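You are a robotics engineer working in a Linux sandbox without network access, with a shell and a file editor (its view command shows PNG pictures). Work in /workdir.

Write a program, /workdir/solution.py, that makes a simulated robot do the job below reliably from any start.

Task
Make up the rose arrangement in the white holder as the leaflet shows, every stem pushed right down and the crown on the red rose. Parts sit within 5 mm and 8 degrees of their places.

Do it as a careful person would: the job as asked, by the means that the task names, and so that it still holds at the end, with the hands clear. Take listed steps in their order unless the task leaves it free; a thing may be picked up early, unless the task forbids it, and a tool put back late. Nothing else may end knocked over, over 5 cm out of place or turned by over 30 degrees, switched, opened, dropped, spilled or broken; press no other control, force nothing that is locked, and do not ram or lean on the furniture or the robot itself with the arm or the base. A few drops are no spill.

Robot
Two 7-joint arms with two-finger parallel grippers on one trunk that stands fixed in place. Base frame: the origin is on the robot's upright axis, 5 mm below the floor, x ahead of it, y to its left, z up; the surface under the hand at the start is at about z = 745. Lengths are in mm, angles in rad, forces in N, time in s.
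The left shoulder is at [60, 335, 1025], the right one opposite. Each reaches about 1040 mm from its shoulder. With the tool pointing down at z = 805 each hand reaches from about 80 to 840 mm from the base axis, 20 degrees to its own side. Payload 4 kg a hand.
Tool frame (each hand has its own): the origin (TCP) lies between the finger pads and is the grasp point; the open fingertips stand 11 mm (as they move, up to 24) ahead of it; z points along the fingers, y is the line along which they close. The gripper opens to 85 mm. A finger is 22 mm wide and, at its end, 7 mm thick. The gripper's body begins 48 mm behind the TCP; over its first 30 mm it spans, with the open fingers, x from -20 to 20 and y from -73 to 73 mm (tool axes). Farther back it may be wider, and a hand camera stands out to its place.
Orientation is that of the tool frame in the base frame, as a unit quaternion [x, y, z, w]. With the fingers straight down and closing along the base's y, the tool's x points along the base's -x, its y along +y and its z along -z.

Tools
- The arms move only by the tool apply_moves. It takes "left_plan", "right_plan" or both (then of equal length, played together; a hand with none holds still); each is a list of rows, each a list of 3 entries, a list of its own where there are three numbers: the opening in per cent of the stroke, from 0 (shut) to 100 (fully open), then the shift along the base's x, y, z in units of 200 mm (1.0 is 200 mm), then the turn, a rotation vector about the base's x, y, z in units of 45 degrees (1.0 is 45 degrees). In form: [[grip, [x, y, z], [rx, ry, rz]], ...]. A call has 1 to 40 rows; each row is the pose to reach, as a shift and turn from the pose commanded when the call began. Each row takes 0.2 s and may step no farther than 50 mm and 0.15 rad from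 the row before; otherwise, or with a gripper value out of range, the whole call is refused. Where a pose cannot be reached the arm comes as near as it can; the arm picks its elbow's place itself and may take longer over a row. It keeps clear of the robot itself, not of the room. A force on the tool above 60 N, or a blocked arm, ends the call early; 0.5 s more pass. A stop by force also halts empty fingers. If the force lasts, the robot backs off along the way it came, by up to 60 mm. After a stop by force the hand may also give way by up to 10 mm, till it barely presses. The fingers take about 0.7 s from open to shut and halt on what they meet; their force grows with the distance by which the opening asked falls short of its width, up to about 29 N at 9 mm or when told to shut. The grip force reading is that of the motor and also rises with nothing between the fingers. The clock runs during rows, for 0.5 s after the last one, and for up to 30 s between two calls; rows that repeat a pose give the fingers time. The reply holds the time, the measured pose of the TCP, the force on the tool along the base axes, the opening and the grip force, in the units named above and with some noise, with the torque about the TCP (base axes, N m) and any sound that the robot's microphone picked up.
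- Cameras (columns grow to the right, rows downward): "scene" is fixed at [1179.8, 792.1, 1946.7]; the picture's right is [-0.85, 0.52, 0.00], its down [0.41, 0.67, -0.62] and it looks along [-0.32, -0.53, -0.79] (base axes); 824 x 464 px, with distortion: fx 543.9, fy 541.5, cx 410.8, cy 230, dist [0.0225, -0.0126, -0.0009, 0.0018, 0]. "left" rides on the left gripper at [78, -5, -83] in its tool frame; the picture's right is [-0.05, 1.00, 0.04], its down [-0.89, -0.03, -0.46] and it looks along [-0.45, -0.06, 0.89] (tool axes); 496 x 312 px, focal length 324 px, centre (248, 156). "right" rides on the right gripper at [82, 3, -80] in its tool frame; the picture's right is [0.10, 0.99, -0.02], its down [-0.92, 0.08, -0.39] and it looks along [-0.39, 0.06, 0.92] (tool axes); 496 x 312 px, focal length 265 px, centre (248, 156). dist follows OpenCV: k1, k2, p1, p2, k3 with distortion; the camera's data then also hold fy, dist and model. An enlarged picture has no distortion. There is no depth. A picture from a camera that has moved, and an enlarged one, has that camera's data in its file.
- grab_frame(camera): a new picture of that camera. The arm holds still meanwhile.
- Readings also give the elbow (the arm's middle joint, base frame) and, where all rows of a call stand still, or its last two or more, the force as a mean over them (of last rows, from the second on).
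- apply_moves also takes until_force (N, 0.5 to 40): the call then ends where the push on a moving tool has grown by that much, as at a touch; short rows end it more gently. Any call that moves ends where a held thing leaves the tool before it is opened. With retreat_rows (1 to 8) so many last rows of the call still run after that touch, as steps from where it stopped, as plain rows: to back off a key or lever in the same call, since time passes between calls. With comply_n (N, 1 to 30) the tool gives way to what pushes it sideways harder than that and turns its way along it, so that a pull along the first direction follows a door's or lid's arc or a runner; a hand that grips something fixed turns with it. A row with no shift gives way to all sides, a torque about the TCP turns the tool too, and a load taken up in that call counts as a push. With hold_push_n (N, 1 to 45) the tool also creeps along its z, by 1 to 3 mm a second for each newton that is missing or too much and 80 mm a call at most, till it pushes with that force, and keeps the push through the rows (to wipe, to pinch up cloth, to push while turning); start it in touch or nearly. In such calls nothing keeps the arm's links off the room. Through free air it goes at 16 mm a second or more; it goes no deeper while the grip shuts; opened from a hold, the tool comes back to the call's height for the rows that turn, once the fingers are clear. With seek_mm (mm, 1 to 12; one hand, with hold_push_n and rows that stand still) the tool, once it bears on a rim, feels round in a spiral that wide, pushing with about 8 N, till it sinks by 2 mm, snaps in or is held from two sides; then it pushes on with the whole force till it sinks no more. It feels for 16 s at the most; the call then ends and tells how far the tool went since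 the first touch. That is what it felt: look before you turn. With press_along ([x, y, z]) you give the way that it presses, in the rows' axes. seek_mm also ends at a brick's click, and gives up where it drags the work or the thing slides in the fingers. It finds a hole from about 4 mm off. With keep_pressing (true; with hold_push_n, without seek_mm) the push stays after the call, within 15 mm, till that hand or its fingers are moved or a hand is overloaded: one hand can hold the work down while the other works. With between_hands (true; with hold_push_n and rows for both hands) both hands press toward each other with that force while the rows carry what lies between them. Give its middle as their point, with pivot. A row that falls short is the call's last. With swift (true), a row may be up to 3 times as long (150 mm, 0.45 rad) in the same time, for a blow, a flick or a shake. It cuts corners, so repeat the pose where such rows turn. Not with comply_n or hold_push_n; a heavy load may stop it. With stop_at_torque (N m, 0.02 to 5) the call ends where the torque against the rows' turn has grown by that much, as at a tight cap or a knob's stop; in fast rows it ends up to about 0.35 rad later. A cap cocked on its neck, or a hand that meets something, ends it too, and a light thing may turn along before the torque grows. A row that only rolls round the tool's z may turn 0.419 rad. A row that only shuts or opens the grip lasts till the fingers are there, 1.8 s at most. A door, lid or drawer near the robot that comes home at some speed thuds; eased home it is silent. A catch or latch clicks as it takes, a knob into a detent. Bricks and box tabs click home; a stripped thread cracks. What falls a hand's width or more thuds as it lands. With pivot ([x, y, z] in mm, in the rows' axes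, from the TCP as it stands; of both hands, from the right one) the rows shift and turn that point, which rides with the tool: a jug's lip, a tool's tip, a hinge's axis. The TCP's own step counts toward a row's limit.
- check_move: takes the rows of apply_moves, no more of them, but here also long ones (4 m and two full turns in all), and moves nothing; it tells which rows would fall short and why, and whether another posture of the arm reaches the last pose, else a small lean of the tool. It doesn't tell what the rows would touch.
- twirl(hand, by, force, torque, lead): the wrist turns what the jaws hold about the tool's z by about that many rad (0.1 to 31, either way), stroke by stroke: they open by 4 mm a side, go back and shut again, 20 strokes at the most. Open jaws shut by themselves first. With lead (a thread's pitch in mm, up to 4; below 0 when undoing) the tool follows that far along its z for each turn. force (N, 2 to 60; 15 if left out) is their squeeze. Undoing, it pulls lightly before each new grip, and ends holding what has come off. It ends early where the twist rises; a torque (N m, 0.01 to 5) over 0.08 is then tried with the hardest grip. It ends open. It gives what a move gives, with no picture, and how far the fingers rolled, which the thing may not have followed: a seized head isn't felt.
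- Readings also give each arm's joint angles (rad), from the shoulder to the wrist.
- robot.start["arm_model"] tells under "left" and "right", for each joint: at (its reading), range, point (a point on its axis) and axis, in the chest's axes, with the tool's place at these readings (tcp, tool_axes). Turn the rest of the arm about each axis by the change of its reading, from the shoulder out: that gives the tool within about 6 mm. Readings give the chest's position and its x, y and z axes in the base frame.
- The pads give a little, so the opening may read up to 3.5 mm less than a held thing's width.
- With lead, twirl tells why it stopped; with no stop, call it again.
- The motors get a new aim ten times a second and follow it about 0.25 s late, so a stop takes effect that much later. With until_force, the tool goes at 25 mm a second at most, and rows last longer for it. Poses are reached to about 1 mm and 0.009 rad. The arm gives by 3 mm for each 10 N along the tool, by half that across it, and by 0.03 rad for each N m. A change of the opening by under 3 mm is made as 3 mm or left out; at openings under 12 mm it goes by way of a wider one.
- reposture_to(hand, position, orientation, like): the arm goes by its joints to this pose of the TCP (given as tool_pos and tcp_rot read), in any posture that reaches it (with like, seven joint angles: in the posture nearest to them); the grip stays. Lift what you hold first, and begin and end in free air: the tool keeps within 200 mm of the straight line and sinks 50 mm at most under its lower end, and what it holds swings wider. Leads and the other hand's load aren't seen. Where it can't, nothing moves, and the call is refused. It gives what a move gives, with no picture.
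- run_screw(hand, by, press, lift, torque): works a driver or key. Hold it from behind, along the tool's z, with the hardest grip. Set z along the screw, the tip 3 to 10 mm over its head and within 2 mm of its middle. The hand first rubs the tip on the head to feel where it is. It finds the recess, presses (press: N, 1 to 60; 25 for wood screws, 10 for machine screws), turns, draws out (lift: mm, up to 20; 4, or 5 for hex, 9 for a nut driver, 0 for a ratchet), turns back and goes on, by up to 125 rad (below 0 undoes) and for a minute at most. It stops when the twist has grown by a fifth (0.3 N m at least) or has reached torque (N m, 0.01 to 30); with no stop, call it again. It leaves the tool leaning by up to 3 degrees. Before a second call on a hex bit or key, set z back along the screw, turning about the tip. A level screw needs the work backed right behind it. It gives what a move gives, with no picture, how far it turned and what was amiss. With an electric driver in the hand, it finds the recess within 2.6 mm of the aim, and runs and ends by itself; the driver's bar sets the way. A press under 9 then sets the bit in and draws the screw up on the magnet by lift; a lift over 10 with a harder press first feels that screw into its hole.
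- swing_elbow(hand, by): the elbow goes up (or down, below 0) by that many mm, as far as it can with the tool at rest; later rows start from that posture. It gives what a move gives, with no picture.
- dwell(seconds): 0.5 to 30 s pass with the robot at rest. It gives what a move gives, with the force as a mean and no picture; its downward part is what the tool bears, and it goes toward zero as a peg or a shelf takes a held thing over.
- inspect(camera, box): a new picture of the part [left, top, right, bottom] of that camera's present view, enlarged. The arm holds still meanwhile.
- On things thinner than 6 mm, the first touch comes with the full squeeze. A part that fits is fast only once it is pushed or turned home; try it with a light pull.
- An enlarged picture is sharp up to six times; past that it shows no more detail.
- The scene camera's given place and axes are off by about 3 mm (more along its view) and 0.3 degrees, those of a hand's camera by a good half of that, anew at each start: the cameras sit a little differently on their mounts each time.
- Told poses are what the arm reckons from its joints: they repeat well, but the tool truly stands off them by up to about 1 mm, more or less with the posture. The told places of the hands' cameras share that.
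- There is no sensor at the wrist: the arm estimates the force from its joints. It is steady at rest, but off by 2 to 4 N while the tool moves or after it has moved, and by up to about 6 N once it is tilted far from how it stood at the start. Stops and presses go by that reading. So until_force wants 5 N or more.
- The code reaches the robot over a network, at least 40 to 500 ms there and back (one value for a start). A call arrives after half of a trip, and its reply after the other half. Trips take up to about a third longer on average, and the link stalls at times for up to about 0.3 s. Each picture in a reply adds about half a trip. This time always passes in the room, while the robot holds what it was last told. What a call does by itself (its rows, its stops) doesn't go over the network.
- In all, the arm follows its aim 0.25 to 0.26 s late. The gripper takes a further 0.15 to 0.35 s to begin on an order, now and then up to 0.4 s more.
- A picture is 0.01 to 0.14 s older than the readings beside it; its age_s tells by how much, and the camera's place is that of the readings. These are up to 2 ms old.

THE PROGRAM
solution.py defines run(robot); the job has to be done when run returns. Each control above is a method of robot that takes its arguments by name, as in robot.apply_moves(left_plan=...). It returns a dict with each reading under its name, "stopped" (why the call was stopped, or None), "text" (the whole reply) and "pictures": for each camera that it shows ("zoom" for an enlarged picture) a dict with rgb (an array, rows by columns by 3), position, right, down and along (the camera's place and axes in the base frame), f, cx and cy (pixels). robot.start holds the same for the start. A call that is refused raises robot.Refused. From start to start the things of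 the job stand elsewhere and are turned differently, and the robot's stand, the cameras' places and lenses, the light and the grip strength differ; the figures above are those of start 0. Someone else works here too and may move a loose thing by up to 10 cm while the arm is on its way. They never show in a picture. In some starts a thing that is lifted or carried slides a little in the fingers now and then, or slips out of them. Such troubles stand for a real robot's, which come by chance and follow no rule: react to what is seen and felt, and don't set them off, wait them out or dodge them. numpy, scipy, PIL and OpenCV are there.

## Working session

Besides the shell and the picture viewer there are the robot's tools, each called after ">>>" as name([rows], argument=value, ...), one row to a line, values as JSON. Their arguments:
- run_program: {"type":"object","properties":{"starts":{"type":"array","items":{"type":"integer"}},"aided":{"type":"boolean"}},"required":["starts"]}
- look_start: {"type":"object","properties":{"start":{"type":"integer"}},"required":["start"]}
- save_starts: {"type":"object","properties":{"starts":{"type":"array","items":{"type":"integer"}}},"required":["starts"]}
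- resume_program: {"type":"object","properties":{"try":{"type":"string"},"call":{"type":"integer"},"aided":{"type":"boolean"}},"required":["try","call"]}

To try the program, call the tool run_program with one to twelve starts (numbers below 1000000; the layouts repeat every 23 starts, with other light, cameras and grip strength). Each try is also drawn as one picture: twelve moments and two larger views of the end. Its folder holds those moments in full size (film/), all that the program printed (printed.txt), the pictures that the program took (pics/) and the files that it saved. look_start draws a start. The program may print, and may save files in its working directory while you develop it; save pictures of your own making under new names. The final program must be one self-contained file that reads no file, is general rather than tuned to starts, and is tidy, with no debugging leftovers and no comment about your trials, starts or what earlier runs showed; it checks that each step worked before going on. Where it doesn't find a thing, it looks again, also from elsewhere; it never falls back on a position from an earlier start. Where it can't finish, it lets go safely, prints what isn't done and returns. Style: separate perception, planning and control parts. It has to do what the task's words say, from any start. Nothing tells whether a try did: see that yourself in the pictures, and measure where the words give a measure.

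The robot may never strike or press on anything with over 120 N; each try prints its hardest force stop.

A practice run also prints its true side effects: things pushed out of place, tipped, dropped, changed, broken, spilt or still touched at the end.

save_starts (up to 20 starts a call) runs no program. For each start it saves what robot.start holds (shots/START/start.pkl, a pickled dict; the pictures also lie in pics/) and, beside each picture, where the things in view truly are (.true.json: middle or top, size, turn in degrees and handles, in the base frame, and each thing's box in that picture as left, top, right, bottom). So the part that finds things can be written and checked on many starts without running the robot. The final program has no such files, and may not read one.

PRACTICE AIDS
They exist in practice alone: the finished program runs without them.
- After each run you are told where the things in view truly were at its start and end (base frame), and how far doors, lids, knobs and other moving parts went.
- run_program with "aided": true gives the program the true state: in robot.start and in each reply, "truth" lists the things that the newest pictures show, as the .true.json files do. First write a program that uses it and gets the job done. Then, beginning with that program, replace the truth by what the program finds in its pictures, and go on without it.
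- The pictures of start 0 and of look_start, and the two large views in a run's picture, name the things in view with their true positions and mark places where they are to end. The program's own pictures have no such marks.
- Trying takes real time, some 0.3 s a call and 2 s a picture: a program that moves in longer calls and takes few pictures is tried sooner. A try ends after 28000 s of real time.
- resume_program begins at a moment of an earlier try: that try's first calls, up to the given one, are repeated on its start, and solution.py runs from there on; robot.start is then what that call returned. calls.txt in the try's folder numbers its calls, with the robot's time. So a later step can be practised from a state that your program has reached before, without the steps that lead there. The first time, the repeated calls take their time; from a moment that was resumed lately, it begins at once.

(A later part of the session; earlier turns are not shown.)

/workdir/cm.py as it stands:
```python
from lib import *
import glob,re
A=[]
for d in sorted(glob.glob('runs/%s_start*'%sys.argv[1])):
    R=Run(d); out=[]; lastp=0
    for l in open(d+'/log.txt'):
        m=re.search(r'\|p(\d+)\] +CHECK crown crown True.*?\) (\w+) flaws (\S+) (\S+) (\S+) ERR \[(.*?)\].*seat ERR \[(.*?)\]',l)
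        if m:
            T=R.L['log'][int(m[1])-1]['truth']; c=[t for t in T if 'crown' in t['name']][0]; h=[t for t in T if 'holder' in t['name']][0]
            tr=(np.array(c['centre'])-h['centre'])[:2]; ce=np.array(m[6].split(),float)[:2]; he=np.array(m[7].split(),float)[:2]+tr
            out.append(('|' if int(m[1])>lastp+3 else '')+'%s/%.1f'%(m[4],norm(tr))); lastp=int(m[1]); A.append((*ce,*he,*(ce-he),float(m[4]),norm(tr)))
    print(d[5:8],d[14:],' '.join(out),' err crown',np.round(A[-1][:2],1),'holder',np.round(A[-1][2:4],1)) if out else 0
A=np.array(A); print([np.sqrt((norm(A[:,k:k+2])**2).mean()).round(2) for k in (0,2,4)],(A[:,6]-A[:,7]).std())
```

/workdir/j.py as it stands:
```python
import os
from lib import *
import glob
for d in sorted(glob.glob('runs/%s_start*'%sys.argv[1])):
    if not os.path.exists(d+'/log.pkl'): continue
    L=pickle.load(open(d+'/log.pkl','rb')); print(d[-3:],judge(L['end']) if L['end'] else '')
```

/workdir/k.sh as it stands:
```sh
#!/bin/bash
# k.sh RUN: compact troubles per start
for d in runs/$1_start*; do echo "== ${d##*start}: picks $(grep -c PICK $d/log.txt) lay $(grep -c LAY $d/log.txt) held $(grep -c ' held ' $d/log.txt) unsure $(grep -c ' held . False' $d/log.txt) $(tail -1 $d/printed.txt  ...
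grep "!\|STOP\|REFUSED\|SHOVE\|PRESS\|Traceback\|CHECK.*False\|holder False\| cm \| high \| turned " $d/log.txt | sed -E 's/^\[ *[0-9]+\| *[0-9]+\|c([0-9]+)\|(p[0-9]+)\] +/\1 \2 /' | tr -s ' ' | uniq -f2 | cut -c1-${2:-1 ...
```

```bash
cd /workdir && python3 j.py 035 | cut -c1-170; python3 cm.py 035 | cut -c1-150; ./k.sh 035 110 4 | head -40
```

```text
141 fri1.4/0 cre2.0/3 cre1.4/0 cre1.6/2 cre1.3/0 cre1.3/0 cre2.3/3 red3.0/4 but1.5/1y-1 but1.5/1y-2 but0.6/0y-1 cro3.2/4
142 fri1.2/0 cre1.5/3 cre1.5/2 cre2.6/3 cre1.6/3 cre1.5/3 cre1.9/2 red2.2/4 but0.5/0y0 but0.6/0y1 but2.2/0y-1 cro3.6/4
143 fri2.3/0 cre0.8/0 cre1.5/0 cre0.5/0 cre1.9/2 cre0.8/0 cre1.9/3 red2.2/4 but3.6/2y0 but0.8/0y0 but1.0/0y1 cro3.7/4
144 fri2.4/0 cre1.1/0 cre2.1/3 cre0.5/0 cre1.5/3 cre1.0/2 cre0.2/0 red2.3/4 but1.6/0y-2 but0.9/0y0 but1.9/0y0 cro3.3/4
145 fri1.4/0 cre1.1/0 cre1.3/3 cre0.5/0 cre1.0/0 cre1.6/2 cre1.4/2 red2.2/3 but0.7/0y-2 but0.6/0y0 but2.1/1y1 cro3.2/3
146 fri1.4/0 cre1.5/4 cre2.2/3 cre0.5/0 cre0.8/0 cre1.2/3 cre0.9/0 red2.2/4 but0.9/0y0 but0.3/0y0 but1.3/0y0 cro3.2/4
147 fri0.1/0 cre1.7/2 cre0.8/0 cre1.8/0 cre0.9/0 cre1.1/0 cre1.0/3 red2.2/4 but1.9/0y-1 but1.0/0y1 but0.9/0y-1 cro3.6/4
148 fri1.0/0 cre1.0/0 cre2.0/3 cre2.5/4 cre1.0/0 cre1.5/3 cre1.0/2 red2.5/4 but0.8/0y-1 but2.4/1y-1 but1.4/0y2 cro3.2/4
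149 fri1.0/0 cre1.7/0 cre1.6/4 cre0.2/0 cre1.4/0 cre0.5/0 cre1.9/3 red1.5/1 but1.8/1y3 but1.6/0y3 but1.6/1y5 cro3.2/1
150 fri1.3/0 cre1.7/4 cre2.1/3 cre1.6/0 cre1.6/4 cre3.0/4 cre1.3/0 red2.0/0 but2.2/0y1 but1.8/1y0 but1.2/1y-1 cro5.1/0
151 fri1.4/0 cre1.2/0 cre1.8/3 cre2.4/2 cre2.9/2 cre1.3/0 cre2.1/0 red2.4/3 but1.7/1y0 but1.7/1y-1 but0.7/0y-1 cro4.1/3
152 fri0.1/0 cre1.8/3 cre1.2/0 cre1.1/0 cre1.3/2 cre0.3/0 cre1.6/2 red2.8/4 but1.5/0y1 but0.8/0y-1 but3.0/1y-1 cro2.8/4
035 141 |3.8/3.2 3.8/3.2  err crown [-0.8  0.7] holder [-0.1  0.9]
035 142 |4.2/4.1 4.3/4.1 4.4/4.1 4.5/4.1 |2.6/3.6 2.6/3.6  err crown [-0.   0.2] holder [-0.1 -1. ]
035 143 |3.3/3.6 3.2/3.6  err crown [-0.3  0.7] holder [0.5 1.1]
035 144 |3.3/3.2 3.0/3.2 |3.8/3.2  err crown [-0.4 -1. ] holder [ 0.  -0.2]
035 145 |3.3/3.2 2.7/3.2  err crown [ 0.6 -0.8] holder [ 0.2 -0.9]
035 146 |5.7/6.1 5.8/6.1 |2.8/3.2 3.0/3.2 |2.9/3.2  err crown [ 0.7 -0.8] holder [ 0.1 -1.6]
035 147 |4.1/3.6 4.1/3.6  err crown [-0.3  0.9] holder [-0.5 -0.2]
035 148 |2.5/3.2 2.4/3.2 |2.8/3.2 |2.7/3.2  err crown [-1.   0.5] holder [-0.7 -0.1]
035 149 |2.9/3.2 2.8/3.2  err crown [ 0.1 -0.2] holder [-0.1 -0.6]
035 150 |4.2/5.0 3.5/5.0 3.7/5.0  err crown [ 0.5 -0.7] holder [ 0.8 -2. ]
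035 151 |5.2/7.1 5.5/7.1 |3.7/4.1 3.7/4.1  err crown [-0.7 -0.3] holder [-1.  -1.6]
035 152 |2.9/2.8 3.2/2.8  err crown [-0.2  0.2] holder [ 0.2 -0.6]
[np.float64(0.86), np.float64(1.25), np.float64(0.91)] 0.6217026717083226
== 141: picks 12 lay 0 held 17 unsure 4 The arrangement is complete.
== 142: picks 16 lay 0 held 22 unsure 7 The arrangement is complete.
115 p36 ! NoWay there is no clear way for the left arm
159 p44 ! NoWay there is no clear way for the right arm
446 p107 CHECK butterfly 8 True but^(362,452,912 t3|63/37) high flaws 5.2 6.6 4.7 ERR [-2.6 2.4 6.1] tilt 3.8/
== 143: picks 13 lay 1 held 18 unsure 5 The arrangement is complete.
== 144: picks 19 lay 0 held 18 unsure 5 The arrangement is complete.
391 p95 ! NoWay there is no clear way for the left arm
== 145: picks 19 lay 1 held 20 unsure 4 The arrangement is complete.
== 146: picks 16 lay 1 held 21 unsure 6 The arrangement is complete.
== 147: picks 16 lay 2 held 20 unsure 6 The arrangement is complete.
312 p76 ! NoWay the cream rose lies a little otherwise
== 148: picks 17 lay 2 held 18 unsure 4 The arrangement is complete.
292 p71 STOP stopped (left hand): the held thing left the tool; the commanded pose is now the measured one []
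292 p71 ! Trouble the cream rose has slipped out of the left hand
== 149: picks 13 lay 0 held 16 unsure 3 The arrangement is complete.
409 p98 REFUSED reposture_to it found no way there; nothing moved
434 p106 SHOVE None
434 p106 ! Trouble there is no way to take a crown
464 p120 CHECK crown crown False ERR [ -50.1 -267.5 159.9] tilt 0.0/0
== 150: picks 15 lay 2 held 19 unsure 5 The arrangement is complete.
269 p73 ! Trouble the grasp on the cream rose failed
== 151: picks 13 lay 0 held 18 unsure 3 The arrangement is complete.
== 152: picks 15 lay 2 held 16 unsure 3 The arrangement is complete.
84 p28 ! Trouble the left hand met something on its way
```

```bash
cd /workdir && ls && wc -l src/*.py && cat mk.sh && cat src/66_florist.py
```

```text
a.py
br.py
br2.py
bt.py
cm.py
cr.py
creep.py
cs.py
cy.py
dev.py
e.py
exp
far_holder.txt
g.sh
hm.py
hv.py
ih.py
j.py
jolt.py
k.sh
l.sh
lf.py
lib.py
lint.py
m.py
mk.sh
mkscenes.py
mont.py
pics
pics.sh
rock.py
runs
scenes
shots
solution.py
solution_027.py
src
src_bak1
src_bak2
src_bak3
src_bak4
src_bak5
src_bak6
src_bak7
st.py
start0
sub.py
sv.py
t.py
t2.py
t_again.py
t_block.py
t_check.py
t_check2.py
t_crown.py
t_far.py
t_find.py
t_held.py
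t_hover.py
t_kin.py
t_lim.py
t_mem.py
t_moved.py
t_plan.py
t_review.py
t_route.py
t_stand.py
t_track.py
tab.py
tc.py
tr.py
v.py
vchk.py
viz
   142 src/00_head.py
    78 src/04_solids.py
   113 src/10_view.py
    63 src/12_fit.py
   110 src/14_holder.py
   246 src/16_kinds.py
   263 src/18_find.py
   214 src/20_scene.py
   125 src/40_kin.py
    73 src/44_route.py
    77 src/46_viewpoints.py
   318 src/48_grasps.py
   118 src/60_arm.py
    30 src/62_cameras.py
   162 src/64_lookout.py
   250 src/65_handling.py
    92 src/66_florist.py
  2474 total
#!/bin/bash
cd /workdir; if [ "$1" = final ]; then cat src/*.py > solution.py; else cat src/*.py exp/rec.py $1 > solution.py; fi; python3 -c "import solution" && wc -l solution.py


# ---------------------------------------------------------------- Control: the job

class Florist:
    """Fills the places of the arrangement in the leaflet's order, and checks each before it goes on."""

    STEPS, PATIENCE, CORRECTIONS = 200, 25, 9  # the most steps, setbacks, and corrections of one part

    def __init__(self, lookout):
        self.lookout, self.scene, self.handler = lookout, lookout.scene, Handler(lookout)
        self.corrections, self.reviewed = Counter(), False

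    def arrange(self):
        """Works till all is seated. After a setback it frees its hand and takes stock anew."""
        scene, steps = self.scene, iter(range(self.STEPS))
        for setbacks in range(self.PATIENCE):
            try:
                if setbacks:
                    self._recover()
                for _ in steps:
                    if scene.unchecked:
                        self._check(scene.unchecked[0])
                    elif scene.next_kind() in (scene.crown, None) and not self.reviewed:
                        self.reviewed = True
                        self.lookout.review(self.handler.arm.hand)
                    elif scene.next_kind():
                        self._transfer(scene.next_kind())
                return
            except Trouble as trouble:
                print(f"Setback: {trouble}.")
        self._free_hand()

    def _transfer(self, kind):
        """Takes a part of that kind and seats it, or puts it where it can be taken better."""
        scene = self.scene
        if not scene.spares(kind):
            raise Trouble(f"no {kind.name} is to be seen")
        self.reviewed = False
        pick = self.handler.take(scene.spares(kind))
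        if pick and not (pick.direct and self.handler.seat()):
            self.handler.put_aside()
            self.lookout.survey(self.handler.arm.pose.p)

    def _check(self, place):
        """Looks whether a part sits well in its place, and corrects it if it doesn't."""
        scene, kind = self.scene, self.scene.seated[place].kind
        if not self.lookout.examine(self.handler.arm.hand, kind, place):
            scene.unseat(place)
            raise Trouble(f"the {kind.name} isn't seen in its place")
        if scene.flaw(place) and self.corrections[place] < self.CORRECTIONS:
            self.corrections[place] += 1
            self.reviewed = False
            if isinstance(kind, Rose):
                self.handler.press(place)
            elif kind is scene.butterfly and (self.corrections[place] % 3 or "crown" in scene.seated):
                self.handler.straighten(place)
            else:
                scene.admit([scene.unseat(place)])

    def _free_hand(self):
        if self.handler.arm.load:
            with suppress(Trouble):
                self.handler.put_aside()
        if self.handler.arm.load:
            self.handler.set_down()

    def _recover(self):
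        """Finds the holder and the loose parts anew. A part that is nowhere about may have dropped into its place."""
        scene, lookout, arm = self.scene, self.lookout, self.handler.arm
        self._free_hand()
        focus, kind = arm.pose.p, scene.next_kind()
        lookout.track_holder(arm.hand)
        if kind:
            lookout.survey(focus)
            for place in scene.open_places(kind):
                if scene.lacking(kind) and lookout.examine(arm.hand, kind, place, looks=1):
                    scene.forget(scene.seated[place])


def run(robot):
    lookout = Lookout(robot)
    try:
        lookout.find_holder()
        Florist(lookout).arrange()
    except Trouble as trouble:
        print(f"Stopped: {trouble}.")
    for hand in HANDS:
        with suppress(Trouble):
            lookout.park(hand)
    shortfalls = lookout.scene.shortfalls() if lookout.scene else ["everything"]
    print(f"Not done: {'; '.join(shortfalls)}." if shortfalls else "The arrangement is complete.")
```

```bash
cd /workdir && cp -r src src_bak8 && cat src/00_head.py src/20_scene.py src/65_handling.py
```

```text
"""Makes up the rose arrangement in the leaflet's order: frill, ring of cream roses, red rose, butterflies, crown.

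Perception fits models of the parts to the pictures of all three cameras. Planning chooses viewpoints, grasps and
routes among what perception has found. Control moves the arms, and checks each step by eye and by touch.
Lengths are in mm and angles in rad, in the base frame, unless said otherwise.
"""

import copy
from collections import Counter
from contextlib import contextmanager, suppress
from dataclasses import dataclass
from functools import cached_property, partial
from itertools import product

import cv2
import numpy as np
from scipy import ndimage
from scipy.optimize import least_squares
from scipy.sparse.csgraph import dijkstra
from scipy.spatial import ConvexHull
from scipy.spatial.transform import Rotation

HANDS = ("left", "right")
UP = np.array([0.0, 0.0, 1.0])
USUAL_TABLE = 745.0  # only to aim the first looks; the true height is measured


# ---------------------------------------------------------------- Geometry

def other(hand):
    return HANDS[hand == HANDS[0]]


def unit(v):
    v = np.asarray(v, float)
    return v / np.maximum(np.linalg.norm(v, axis=-1, keepdims=True), 1e-12)


def norm(v):
    return np.linalg.norm(v, axis=-1)


def dot(a, b):
    return np.sum(a * b, axis=-1)


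def across(v, axis):
    """The part of v that is square to a unit axis."""
    return v - dot(v, axis)[..., None] * axis


def heading(angle):
    """Level unit vector(s) at an angle from the base's x."""
    angle = np.asarray(angle, float)
    return np.stack([np.cos(angle), np.sin(angle), np.zeros_like(angle)], axis=-1)


def circle(count):
    return np.arange(count) * 2 * np.pi / count


def bearing(v):
    return np.arctan2(v[..., 1], v[..., 0])


def wrap(angle, period=2 * np.pi):
    return (angle + period / 2) % period - period / 2


def ramp(value, low, high):
    """0 at low, rising evenly to 1 at high."""
    return np.clip((value - low) / (high - low), 0, 1)


def cheapest(cost, count):
    """Indices of the lowest finite costs, the lowest first."""
    return np.argsort(cost)[:min(count, np.isfinite(cost).sum())]


def angle_between(a, b):
    return np.arccos(np.clip(dot(unit(a), unit(b)), -1, 1))


def turn(rotvec):
    """Rotation matrices of rotation vectors, in any array shape."""
    rotvec = np.asarray(rotvec, float)
    return Rotation.from_rotvec(rotvec.reshape(-1, 3)).as_matrix().reshape(rotvec.shape + (3,))


def turn_between(start, end):
    """Rotation vector, in base axes, that takes one orientation to another."""
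    return Rotation.from_matrix(end @ np.swapaxes(start, -1, -2)).as_rotvec()


def axes_from(z, x=None):
    """Right-handed axes (as columns) with this z, and an x as near as can be to the given one."""
    z = unit(z)
    if x is None:
        x = np.eye(3)[np.argmin(np.abs(z), axis=-1)]
    x = unit(across(np.asarray(x, float), z))
    z = np.broadcast_to(z, x.shape)
    return np.stack([x, np.cross(z, x), z], axis=-1)


class Pose:
    """A rigid placement, or an array of them: position p and axes r (as columns)."""

    def __init__(self, p, r):
        self.p, self.r = np.asarray(p, float), np.asarray(r, float)

    def __matmul__(self, other):
        return Pose(self.p + (self.r @ other.p[..., None])[..., 0], self.r @ other.r)

    def __getitem__(self, index):
        return Pose(self.p[index], self.r[index])

    def inverse(self):
        back = np.swapaxes(self.r, -1, -2)
        return Pose(-(back @ self.p[..., None])[..., 0], back)

    def shifted(self, by):
        p = self.p + by
        return Pose(p, np.broadcast_to(self.r, p.shape + (3,)))

    def place(self, points):
        """Local points (n, 3) in the outer frame."""
        return np.asarray(points, float) @ np.swapaxes(self.r, -1, -2) + self.p[..., None, :]

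    def point(self, *xyz):
        return self.p + self.r @ np.array(xyz, float)

    def local(self, points):
        return (points - self.p) @ self.r

    x = property(lambda self: self.r[..., 0])
    y = property(lambda self: self.r[..., 1])
    z = property(lambda self: self.r[..., 2])


def joined(poses):
    """Several arrays of poses as one."""
    return Pose(np.vstack([pose.p.reshape(-1, 3) for pose in poses]), np.vstack([pose.r.reshape(-1, 3, 3) for pose in poses]))


# ---------------------------------------------------------------- Perception: what is where

class Scene:
    """All that is known of the things on the table, and which places of the arrangement are filled.

    A place is "frill", "crown", the number of a hole in the foam, or the coordinates of a hole in the block.
    """

    EXTENT = 520
    ROBOT_PLACE = [(x, y, 0) for x, reach in ((-200, 760), (150, 760), (420, 560)) for y in (-reach, reach)]

    def __init__(self, holder):
        self.holder, self.leaflet, self.block = holder, None, None
        self.loose, self.seated, self.unchecked, self.phantoms, self.surveyed = [], {}, [], [], False
        self.ground = holder.top + 70 * heading(circle(8))
        self.size_up()

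    def size_up(self):
        """The kinds of part at the holder's scale, and the leaflet's steps with the places that each fills."""
        scale = self.holder.scale
        self.frill, self.cream, self.red = Frill(scale), Rose("cream", scale), Rose("red", scale)
        self.butterfly, self.crown = Butterfly(scale), Crown(scale)
        self.steps = {self.frill: ["frill"], self.cream: Holder.RING, self.red: Holder.CENTRE,
                      self.butterfly: Holder.OUTER, self.crown: ["crown"]}

    tall = property(lambda self: (self.butterfly, self.crown))
    table = property(lambda self: self.holder.table)
    foot = property(lambda self: np.r_[self.holder.top[:2], self.table])
    fixtures = property(lambda self: [thing for thing in (self.leaflet, self.block) if thing] + list(self.seated.values()))

    def solids(self, without=None):
        return self.holder.solids() + solids_of(thing for thing in self.fixtures + self.loose if thing is not without)

    def obstacles(self, without=None):
        """The solids, and the unknown room beyond the robot's place and the things."""
        return self.solids(without) + [Fence(np.vstack([self.ground, self.ROBOT_PLACE]), 150)]

    def open_places(self, kind):
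        return [place for place in self.steps[kind] if place not in self.seated]

    def block_places(self):
        """The holes of the block that have room round them."""
        holes = [tuple(bottom) for bottom in self.block.kind.bottoms] if self.block else []
        column = np.outer([35, 70, 115], UP)
        return [hole for hole in holes if distance_to(self.solids(self.block), self.seat(hole).p + column).min() > 35]

    def next_kind(self):
        return next((kind for kind in self.steps if self.open_places(kind)), None)

    def spares(self, kind):
        return [thing for thing in self.loose if thing.kind is kind]

    def lacking(self, kind):
        return len(self.open_places(kind)) - len(self.spares(kind))

    def book(self, thing, place):
        """Notes that a part has been put into a place."""
        thing.stands, thing.clarity = True, 1.0
        if isinstance(place, tuple):
            self.loose.append(thing)
        else:
            self.seated[place] = thing
            self.forget(thing)

    def forget(self, thing):
        """Notes that a part may have moved: a loose one has to be found anew, a seated one checked."""
        self.loose = [known for known in self.loose if known is not thing]
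        self.unchecked = [place for place, known in self.seated.items() if known is thing or place in self.unchecked]

    def unseat(self, place):
        thing = self.seated.pop(place)
        self.forget(thing)
        return thing

    def shortfalls(self):
        """What is missing from the arrangement or doesn't sit as it should, in words."""
        words = [f"{len(self.open_places(kind))} x {kind.name} not placed" for kind in self.steps if self.open_places(kind)]
        return words + [f"a {thing.kind.name} isn't seen to sit true" for place, thing in self.seated.items()
                        if place in self.unchecked or norm(self.offset(place, thing.kind.length / 2)) > 5 or self.turned(place) > 8]

    def seat(self, place):
        """The pose that a part has when it is home in that place."""
        holder = self.holder
        if place == "frill":
            return Pose(self.foot + holder.DISH * holder.scale * UP, np.eye(3))
        if place == "crown":
            return self.seat(Holder.CENTRE[0]).shifted((self.red.length - self.red.bud) * UP)
        if isinstance(place, tuple):
            return Pose(self.block.pose.point(*place), np.eye(3))
        return Pose(holder.holes[place] - holder.DEPTH * holder.scale * UP, turn((holder.ANGLES[place] + holder.yaw + np.pi / 2) * UP))

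    def mouth(self, place):
        """Where a part first meets its place, as a shift from its seat. The crown meets a rose that may lean."""
        if place == "crown":
            top = self.offset(Holder.CENTRE[0], self.red.length)
            return top * self.red.SWAY / max(self.red.SWAY, norm(top)) + self.red.bud * UP
        depth = Block.DEPTH if isinstance(place, tuple) else Holder.HEIGHT - Holder.DISH if place == "frill" else Holder.DEPTH
        return depth * self.holder.scale * UP

    def offset(self, place, height):
        """How far a point on the axis of a seated part is from where it belongs."""
        return self.seated[place].pose.point(0, 0, height) - self.seat(place).point(0, 0, height)

    def turned(self, place):
        """By how many degrees a seated part is turned wrong."""
        pose = self.seated[place].pose
        twist = wrap(bearing(pose.x) - bearing(self.seat(place).x), np.pi) * (place in Holder.OUTER)
        return np.degrees(np.hypot(twist, angle_between(pose.z, UP)))

    def flaw(self, place):
        """What should be put right about a seated part, if anything. The tall parts may lean too far in their loose holes."""
        kind = self.seated[place].kind
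        off = self.offset(place, kind.middle)
        flaws = {"high": off[2] > 4, "leaning": kind in self.tall and norm(off[:2]) > 4.2, "turned": self.turned(place) > 7}
        return next((flaw for flaw in flaws if flaws[flaw]), None)

    def room(self, spots, without=None):
        """How far it is from the air over spots of the table to the nearest solid."""
        return np.min([distance_to(self.solids(without), across(spots, UP) + (self.table + height) * UP) for height in (20, 70, 120)], axis=0)

    def over_table(self, points):
        """How far points are inside the part of the table on which things have been seen to stand."""
        return Fence(self.ground, 0).distance(points)

    def find_fixtures(self, views):
        """Finds the leaflet and the block. One that is known counts as moved only if two pictures say so."""
        def latest(old, new):
            moved = old and new and np.sum(np.diff(support(old.kind.match, views, joined([old.pose, new.pose]))) > 0.15) > 1
            return new if moved or not old else old

        self.leaflet = latest(self.leaflet, find_leaflet(views, Leaflet(self.table), self.foot))
        block = latest(self.block, find_block(views, Block(self.holder.scale), self.foot, self.EXTENT))
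        if block is not self.block:
            self.block, self.loose = block, [thing for thing in self.loose if not thing.stands]
            self.ground = np.vstack([self.ground, block.pose.place(heading(circle(8)) * block.kind.half)])
        if self.leaflet:
            self.ground = np.vstack([self.ground, self.leaflet.pose.p])

    def take_stock(self, views):
        """Finds all that isn't seated, keeping in mind what these pictures miss; tells whether nothing is lacking."""
        foot, roses = self.foot, [self.cream, self.red]
        self.find_fixtures(views)
        earlier, self.loose = self.loose, []
        self.admit(find_standing(views, self.block, roses, self.butterfly) if self.block else [])
        if self.lacking(self.frill):
            self.admit([find_frill(views, self.frill, foot, self.EXTENT)])
        views = [view.copy() for view in views]
        if self.leaflet:
            self.leaflet.kind.blank(views, self.leaflet.pose)
        self.admit([thing for thing in earlier if thing.stands])
        if self.lacking(self.crown):
            self.admit([find_crown(views, self.crown, foot, self.EXTENT, self.solids() + solids_of(self.phantoms))])
        for kinds in (roses, [self.butterfly]):
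            count = sum(self.lacking(kind) for kind in kinds)
            if count:
                self.admit(find_loose(views, kinds, count + 1, foot, self.EXTENT + 150, self.solids()))
        self.admit(earlier)
        self.ground, self.surveyed = thinned(np.vstack([self.ground] + [thing.middle for thing in self.loose]), 10), True
        return self.leaflet and self.block and not any(self.lacking(kind) for kind in self.steps)

    def admit(self, things):
        """Adds parts that aren't known yet, keeping the clearest where there are more than the set has left."""
        known = self.loose + self.phantoms
        new = [thing for thing in things if thing and not any(thing.is_like(rival) for rival in known)]
        ranked, self.loose = sorted(self.loose + new, key=lambda thing: -thing.clarity), []
        for thing in ranked:
            if self.lacking(thing.kind) > 0:
                self.loose.append(thing)

    def track_holder(self, views):
        """Follows the holder, which may have been nudged or moved; tells whether its place is sure."""
        holder, frill = self.holder, self.seated.get("frill")
        before, trial = Pose(holder.top, turn(holder.yaw * UP)), copy.copy(holder)
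        empty = [number for number in range(len(holder.holes)) if number not in self.seated]

        def sighted(reach, swing, least):
            every = [Sighting(view, trial, reach, swing, empty) for view in views if empty]
            return sorted((sighting for sighting in every if len(sighting.numbers) >= least), key=lambda sighting: -len(sighting.numbers))

        rim, sightings = None, sighted(7, 0.12, 5) or sighted(130, np.pi / 3, 7 if frill else 6)
        if frill and not sightings:
            rim = fit(self.frill, views, frill.pose, [2, 2, 0], 0)
            rim = rim if rim.clarity > 0.4 else find_frill(views, self.frill, frill.pose.p, 150)
            if rim is None:
                return False
            moved = norm(rim.pose.p - frill.pose.p) > 5
            trial.top = holder.top + rim.pose.p - frill.pose.p
            sightings = sighted(7, np.pi if moved else 0.12, min(len(empty), 2 + moved))
            if moved and empty and not sightings:
                return False
            holder.top = fit(holder, views, upright(grid_around(trial.top, 4.5, 1.5)), [1, 1, 0], 0,
                             penalty=lambda poses: 0.001 * norm(poses.p - trial.top) ** 2).pose.p
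        if sightings:
            follow_holder(holder, sightings)
        motion = Pose(holder.top, turn(holder.yaw * UP)) @ before.inverse()
        for thing in self.seated.values():
            thing.pose = rim.pose if rim and thing is frill else motion @ thing.pose
        return bool(frill or sightings)

    def check_place(self, views, kind, place):
        """Books a part as seated, and how it sits, if two pictures show it in its place; tells whether they do."""
        seat = self.seat(place)
        if kind.stem:
            thing = fit_standing(views, kind, seat, loosely=True)
        else:
            thing = fit(kind, views, upright(grid_around(seat.p, 8, 2)), 1.5, 0.03, penalty=lambda poses: angle_between(poses.z, UP) ** 2)
        if kind is self.crown:
            thing = fit_pearls(views, kind, thing.pose)
        thing.stands = thing.second > (0.4 if isinstance(kind, Rose) else 0.2) and thing.best > 0.45
        if thing.stands:
            self.seated[place], self.unchecked = thing, [due for due in self.unchecked if due != place]
        return thing.stands


# ---------------------------------------------------------------- Control: handling a part

class Handler:
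    """Takes, seats, corrects and puts aside single parts. Its arm is the one that worked last."""

    def __init__(self, lookout):
        self.lookout, self.scene, self.cameras = lookout, lookout.scene, lookout.cameras
        self.planner = Planner(self.scene, {hand: arm.kinematics for hand, arm in lookout.arms.items()})
        self.arm, self.doubted = lookout.arms[lookout.nearer(self.scene.foot)], []

    hand_costs = property(lambda self: {hand: 0.7 * (hand != self.arm.hand) for hand in HANDS})

    @contextmanager
    def _trying(self, hand, tool):
        """Marks a tool pose as one to shun if the work at it goes wrong; goes on if it was only out of reach."""
        self.arm, failed = self.lookout.arms[hand], self.planner.failed[hand]
        try:
            yield self.arm
        except Trouble as trouble:
            failed.append(tool)
            if not isinstance(trouble, NoWay) or len(failed) % 6 == 0:
                raise

    def _close_up(self, camera, kind, pose):
        return self.cameras.close_up(camera, pose.place([(0, 0, 0), (0, 0, kind.middle)]), kind.radius + 25)

    def _confirm(self, thing):
        """Looks once more at a part and tells whether it is there. An unseen one is given up, unless it had been found anew."""
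        views = []
        for camera in (self.arm.hand, "scene"):
            views.append(self._close_up(camera, thing.kind, thing.pose))
            found, clarity = find_again(thing, views)
            if clarity > 0.3 and len(thing.views + views) > 1:
                thing.pose = found.pose
                return True
        if not any(norm(thing.middle - place) < 6 for place in self.doubted):
            self.doubted.append(thing.middle)
            self.scene.forget(thing)
            raise Trouble(f"the {thing.kind.name} isn't seen where it was")
        return False

    def _reach_for(self, pick):
        """Brings the open fingers to a part; tells whether it was seen there on the way."""
        arm, thing, tool = self.arm, pick.thing, pick.tool
        self.lookout.park(other(arm.hand))
        arm.grip(pick.grip.opening)
        self.lookout.travel(arm.hand, tool.shifted(-APPROACH * tool.z), pick.posture)
        planned, seen = thing.pose, self._confirm(thing)
        height = np.clip(planned.local(tool.point(0, 0, 10))[2], 0, thing.kind.length)
        shift = thing.pose.point(0, 0, height) - planned.point(0, 0, height)
        if norm(shift) > 5 or thing.kind is self.scene.butterfly and abs(planned.y @ thing.pose.y) < 0.97:
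            raise NoWay(f"the {thing.kind.name} lies a little otherwise")
        tool = tool.shifted(across(shift, UP))
        arm.line(tool.shifted(-0.7 * APPROACH * tool.z))
        short = arm.push(tool, 4, 8)
        self.scene.forget(thing)
        if short > 4:
            arm.let_go(pick.grip.opening)
            raise Trouble(f"the fingers didn't get to the {thing.kind.name}")
        if pick.grip.feel:
            arm.push(tool.shifted(pick.grip.feel * tool.z), 0.8, 5)
        return seen

    def _grasp(self, pick):
        arm, thing, grip = self.arm, pick.thing, pick.grip
        seen = self._reach_for(pick)
        arm.grip(0)
        if not 0.3 * grip.width < arm.width < grip.width + 5:
            arm.let_go(grip.opening)
            if not seen:
                self.scene.phantoms.append(thing)
            raise Trouble(f"the grasp on the {thing.kind.name} failed")
        arm.load = Load(thing.kind, grip, thing.pose.inverse() @ arm.pose)

    def take(self, things):
        """Takes and lifts one of the things, or else shoves one into the open. Gives the pick if the hand holds a part."""
        pick = self.planner.pick(things, self.hand_costs)
        if pick is None:
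            return self._shove(things)
        with self._trying(pick.hand, pick.tool) as arm:
            self._grasp(pick)
            if pick.thing.stands:
                arm.line(righted(arm.part) @ arm.load.hold, 2)
            arm.line(arm.pose.shifted(pick.rise), 8)
            return pick

    def _shove(self, things):
        pick = self.planner.shove(things, self.hand_costs)
        if pick is None:
            for thing in things:
                self.scene.forget(thing)
            raise Trouble(f"there is no way to take a {things[0].kind.name}")
        with self._trying(pick.hand, pick.tool) as arm:
            if not self._reach_for(pick):
                self.scene.phantoms.append(pick.thing)
            arm.push(arm.pose.shifted(pick.rise), 4, 8)
            arm.line(arm.pose.shifted(-3 * unit(pick.rise)))
            arm.let_go(pick.grip.opening)
            self.lookout.survey(pick.thing.middle + pick.rise)

    def _held_views(self):
        return [self._close_up(camera, self.arm.load.kind, self.arm.part) for camera in (self.arm.hand, "scene")]

    def _find_held(self, views):
        arm = self.arm
        return find_held(views, arm.load.kind, arm.pose.shifted((fingertip_reach(arm.width) - 10) * arm.pose.z), arm.part)

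    def _measure(self, put, thorough):
        """Finds how the part sits in the hand, with the other hand's camera too if two pictures leave a doubt."""
        arm, load, helper = self.arm, self.arm.load, other(self.arm.hand)
        mount = self.cameras.mounts[arm.hand]
        self.lookout.travel(arm.hand, *self.planner.station(arm.hand, arm.pose, put, load, arm.balls, mount, self.cameras.eye))
        if thorough:
            self.lookout.track_holder(helper)
        views = self._held_views()
        pose, sure = self._find_held(views)
        clearest = views[support(load.kind.match, views, pose[None]).argmax()]
        for look in range(2):
            if sure and look >= thorough:
                break
            target = pose.point(0, 0, 0.3 * load.kind.length)
            blockers = self.scene.solids() + [solid for solid in arm.kinematics.solids(arm.joints, 5) if solid.distance(target) > 10]
            if self.lookout.aim(helper, target, *side_views(target, clearest.pose.p, blockers, self.scene.solids())):
                clearest = self._close_up(helper, load.kind, arm.part)
                views.append(clearest)
                pose, sure = self._find_held(views)
        self.lookout.park(helper)
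        load.hold = pose.inverse() @ arm.pose

    def _slide(self):
        """Finds how far the held part has slid since it was measured."""
        arm = self.arm
        pose, sure = self._find_held(self._held_views())
        slide = sure * (pose.p - arm.part.p)
        arm.load.hold = arm.part.shifted(slide).inverse() @ arm.pose
        return slide

    def seat(self, in_block=False):
        """Puts the held part into a place of the arrangement, or into the block; tells whether it could."""
        def plan():
            return self.planner.seat(self.arm.hand, self.arm.joints, self.arm.load, in_block)

        for attempt in range(4):
            put = plan()
            if put is None:
                break
            with self._trying(self.arm.hand, put.tool):
                if put.place == "crown":
                    self.lookout.examine(self.arm.hand, self.scene.red, Holder.CENTRE[0])
                self._measure(put, attempt > 0)
                put = plan()
                if put and self._insert(put, attempt > 0):
                    return True
        return False

    def _insert(self, put, holder_is_sure):
        """Lowers the part into its place and lets go; tells whether it went in."""
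        arm, scene, place = self.arm, self.scene, put.place
        mouth, tool_in_seat = scene.mouth(place), scene.seat(place).inverse() @ put.tool.shifted(-put.short * UP)
        hover = put.tool.shifted(mouth + (18 - put.short) * UP)
        self.lookout.travel(arm.hand, hover, put.posture)
        misses, slack, short = [0 * UP], 0.65 * mouth[2], put.short or -2.5
        if isinstance(place, tuple):
            misses += list(2.3 * heading(circle(6)))
        elif not scene.track_holder([self.cameras.whole(arm.hand), self.cameras.close_up("scene", scene.holder.top, 150)]):
            misses *= holder_is_sure
        home = scene.seat(place) @ tool_in_seat
        if norm(across(home.p + mouth - hover.p, UP)) > 6:
            return False
        if place == "crown":
            home, slack, short = home.shifted(-self._slide()), 4.5, 3
        for miss in misses:
            for height in (8, 6):
                arm.line(home.shifted(mouth + miss + height * UP), 5)
            arm.push(home.shifted(across(mouth, UP) + miss + short * UP), 2, 7)
            if arm.pose.p[2] - home.p[2] < slack:
                self._release(place, home)
                return True
            arm.line(arm.pose.shifted(10 * UP), 5)
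        return False

    def _release(self, place, home):
        """Lets go of a part that is in its place. A butterfly settles between barely open fingers, so that it doesn't tip."""
        arm, load = self.arm, self.arm.load
        if place == "crown":
            for shift in crown_shifts(self.scene.mouth(place), home):
                arm.line(home.shifted(shift + 3 * UP), 0.8)
            arm.push(home.shifted(shift + DROP * UP), 0.7, 7)
        self.scene.book(Thing(load.kind, home @ load.hold.inverse()), place)
        if load.kind is self.scene.butterfly:
            arm.grip(load.grip.width + 3.5)
        arm.let_go(load.grip.release)

    def straighten(self, place):
        """Stands a part upright without drawing it out of its hole."""
        pick = self.planner.pick([self.scene.seated[place]], self.hand_costs)
        if pick:
            with self._trying(pick.hand, pick.tool) as arm:
                self._grasp(pick)
                home = self.scene.seat(place) @ arm.load.hold
                arm.push(home.shifted(DROP * UP), 1, 7)
                self._release(place, home)

    def press(self, place):
        """Pushes a stem right down with the shut fingertips."""
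        thing = self.scene.seated[place]
        spot, stroke = thing.pose.point(0, 0, thing.kind.length + 8), self.scene.offset(place, 0)[2] + 11
        for hand in (self.arm.hand, other(self.arm.hand)):
            put = self.planner.poke(hand, self.lookout.arms[hand].joints, spot)
            if put:
                self.scene.forget(thing)
                with self._trying(hand, put.tool) as arm:
                    self.lookout.park(other(hand))
                    arm.grip(0)
                    over = put.tool.shifted(-0.6 * APPROACH * put.tool.z)
                    self.lookout.travel(hand, over, put.posture)
                    if arm.push(put.tool, 4, 8) < 3:
                        arm.push(put.tool.shifted(-stroke * UP), 0.7, 10)
                    arm.line(put.tool, 4)
                    arm.line(over, 4)
                    return

    def put_aside(self):
        """Frees the hand: stands a butterfly in the block, or lays a part on the table."""
        load = self.arm.load
        if load.kind is self.scene.butterfly and self.seat(in_block=True):
            return
        for _ in range(4):
            put = self.planner.lay_down(self.arm.hand, self.arm.joints, load)
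            if put:
                with self._trying(self.arm.hand, put.tool) as arm:
                    self.lookout.travel(arm.hand, put.tool.shifted(25 * UP), put.posture)
                    arm.push(put.tool.shifted(-3 * UP), 2, 6)
                    arm.let_go(load.grip.opening)
                    return
        raise Trouble(f"there is no place to lay the {load.kind.name} down")

    def set_down(self):
        """Lowers the held part, as it is, on to the nearest free spot of the table."""
        arm, scene, load = self.arm, self.scene, self.arm.load
        spots = grid_around(scene.foot, scene.EXTENT, 30)
        shifts = spots - arm.part.point(0, 0, load.kind.length / 2)
        merit = np.minimum(scene.room(spots), 150) + np.minimum(scene.over_table(spots), 60) - 0.1 * norm(shifts)
        gap = clearance(arm.pose, arm.balls, [], scene.table, np.inf)
        low = arm.pose.shifted(across(shifts[merit.argmax()], UP) - gap * UP)
        self.lookout.travel(arm.hand, low.shifted(40 * UP), arm.joints)
        arm.push(low, 2, 6)
        arm.let_go(load.grip.opening)
```

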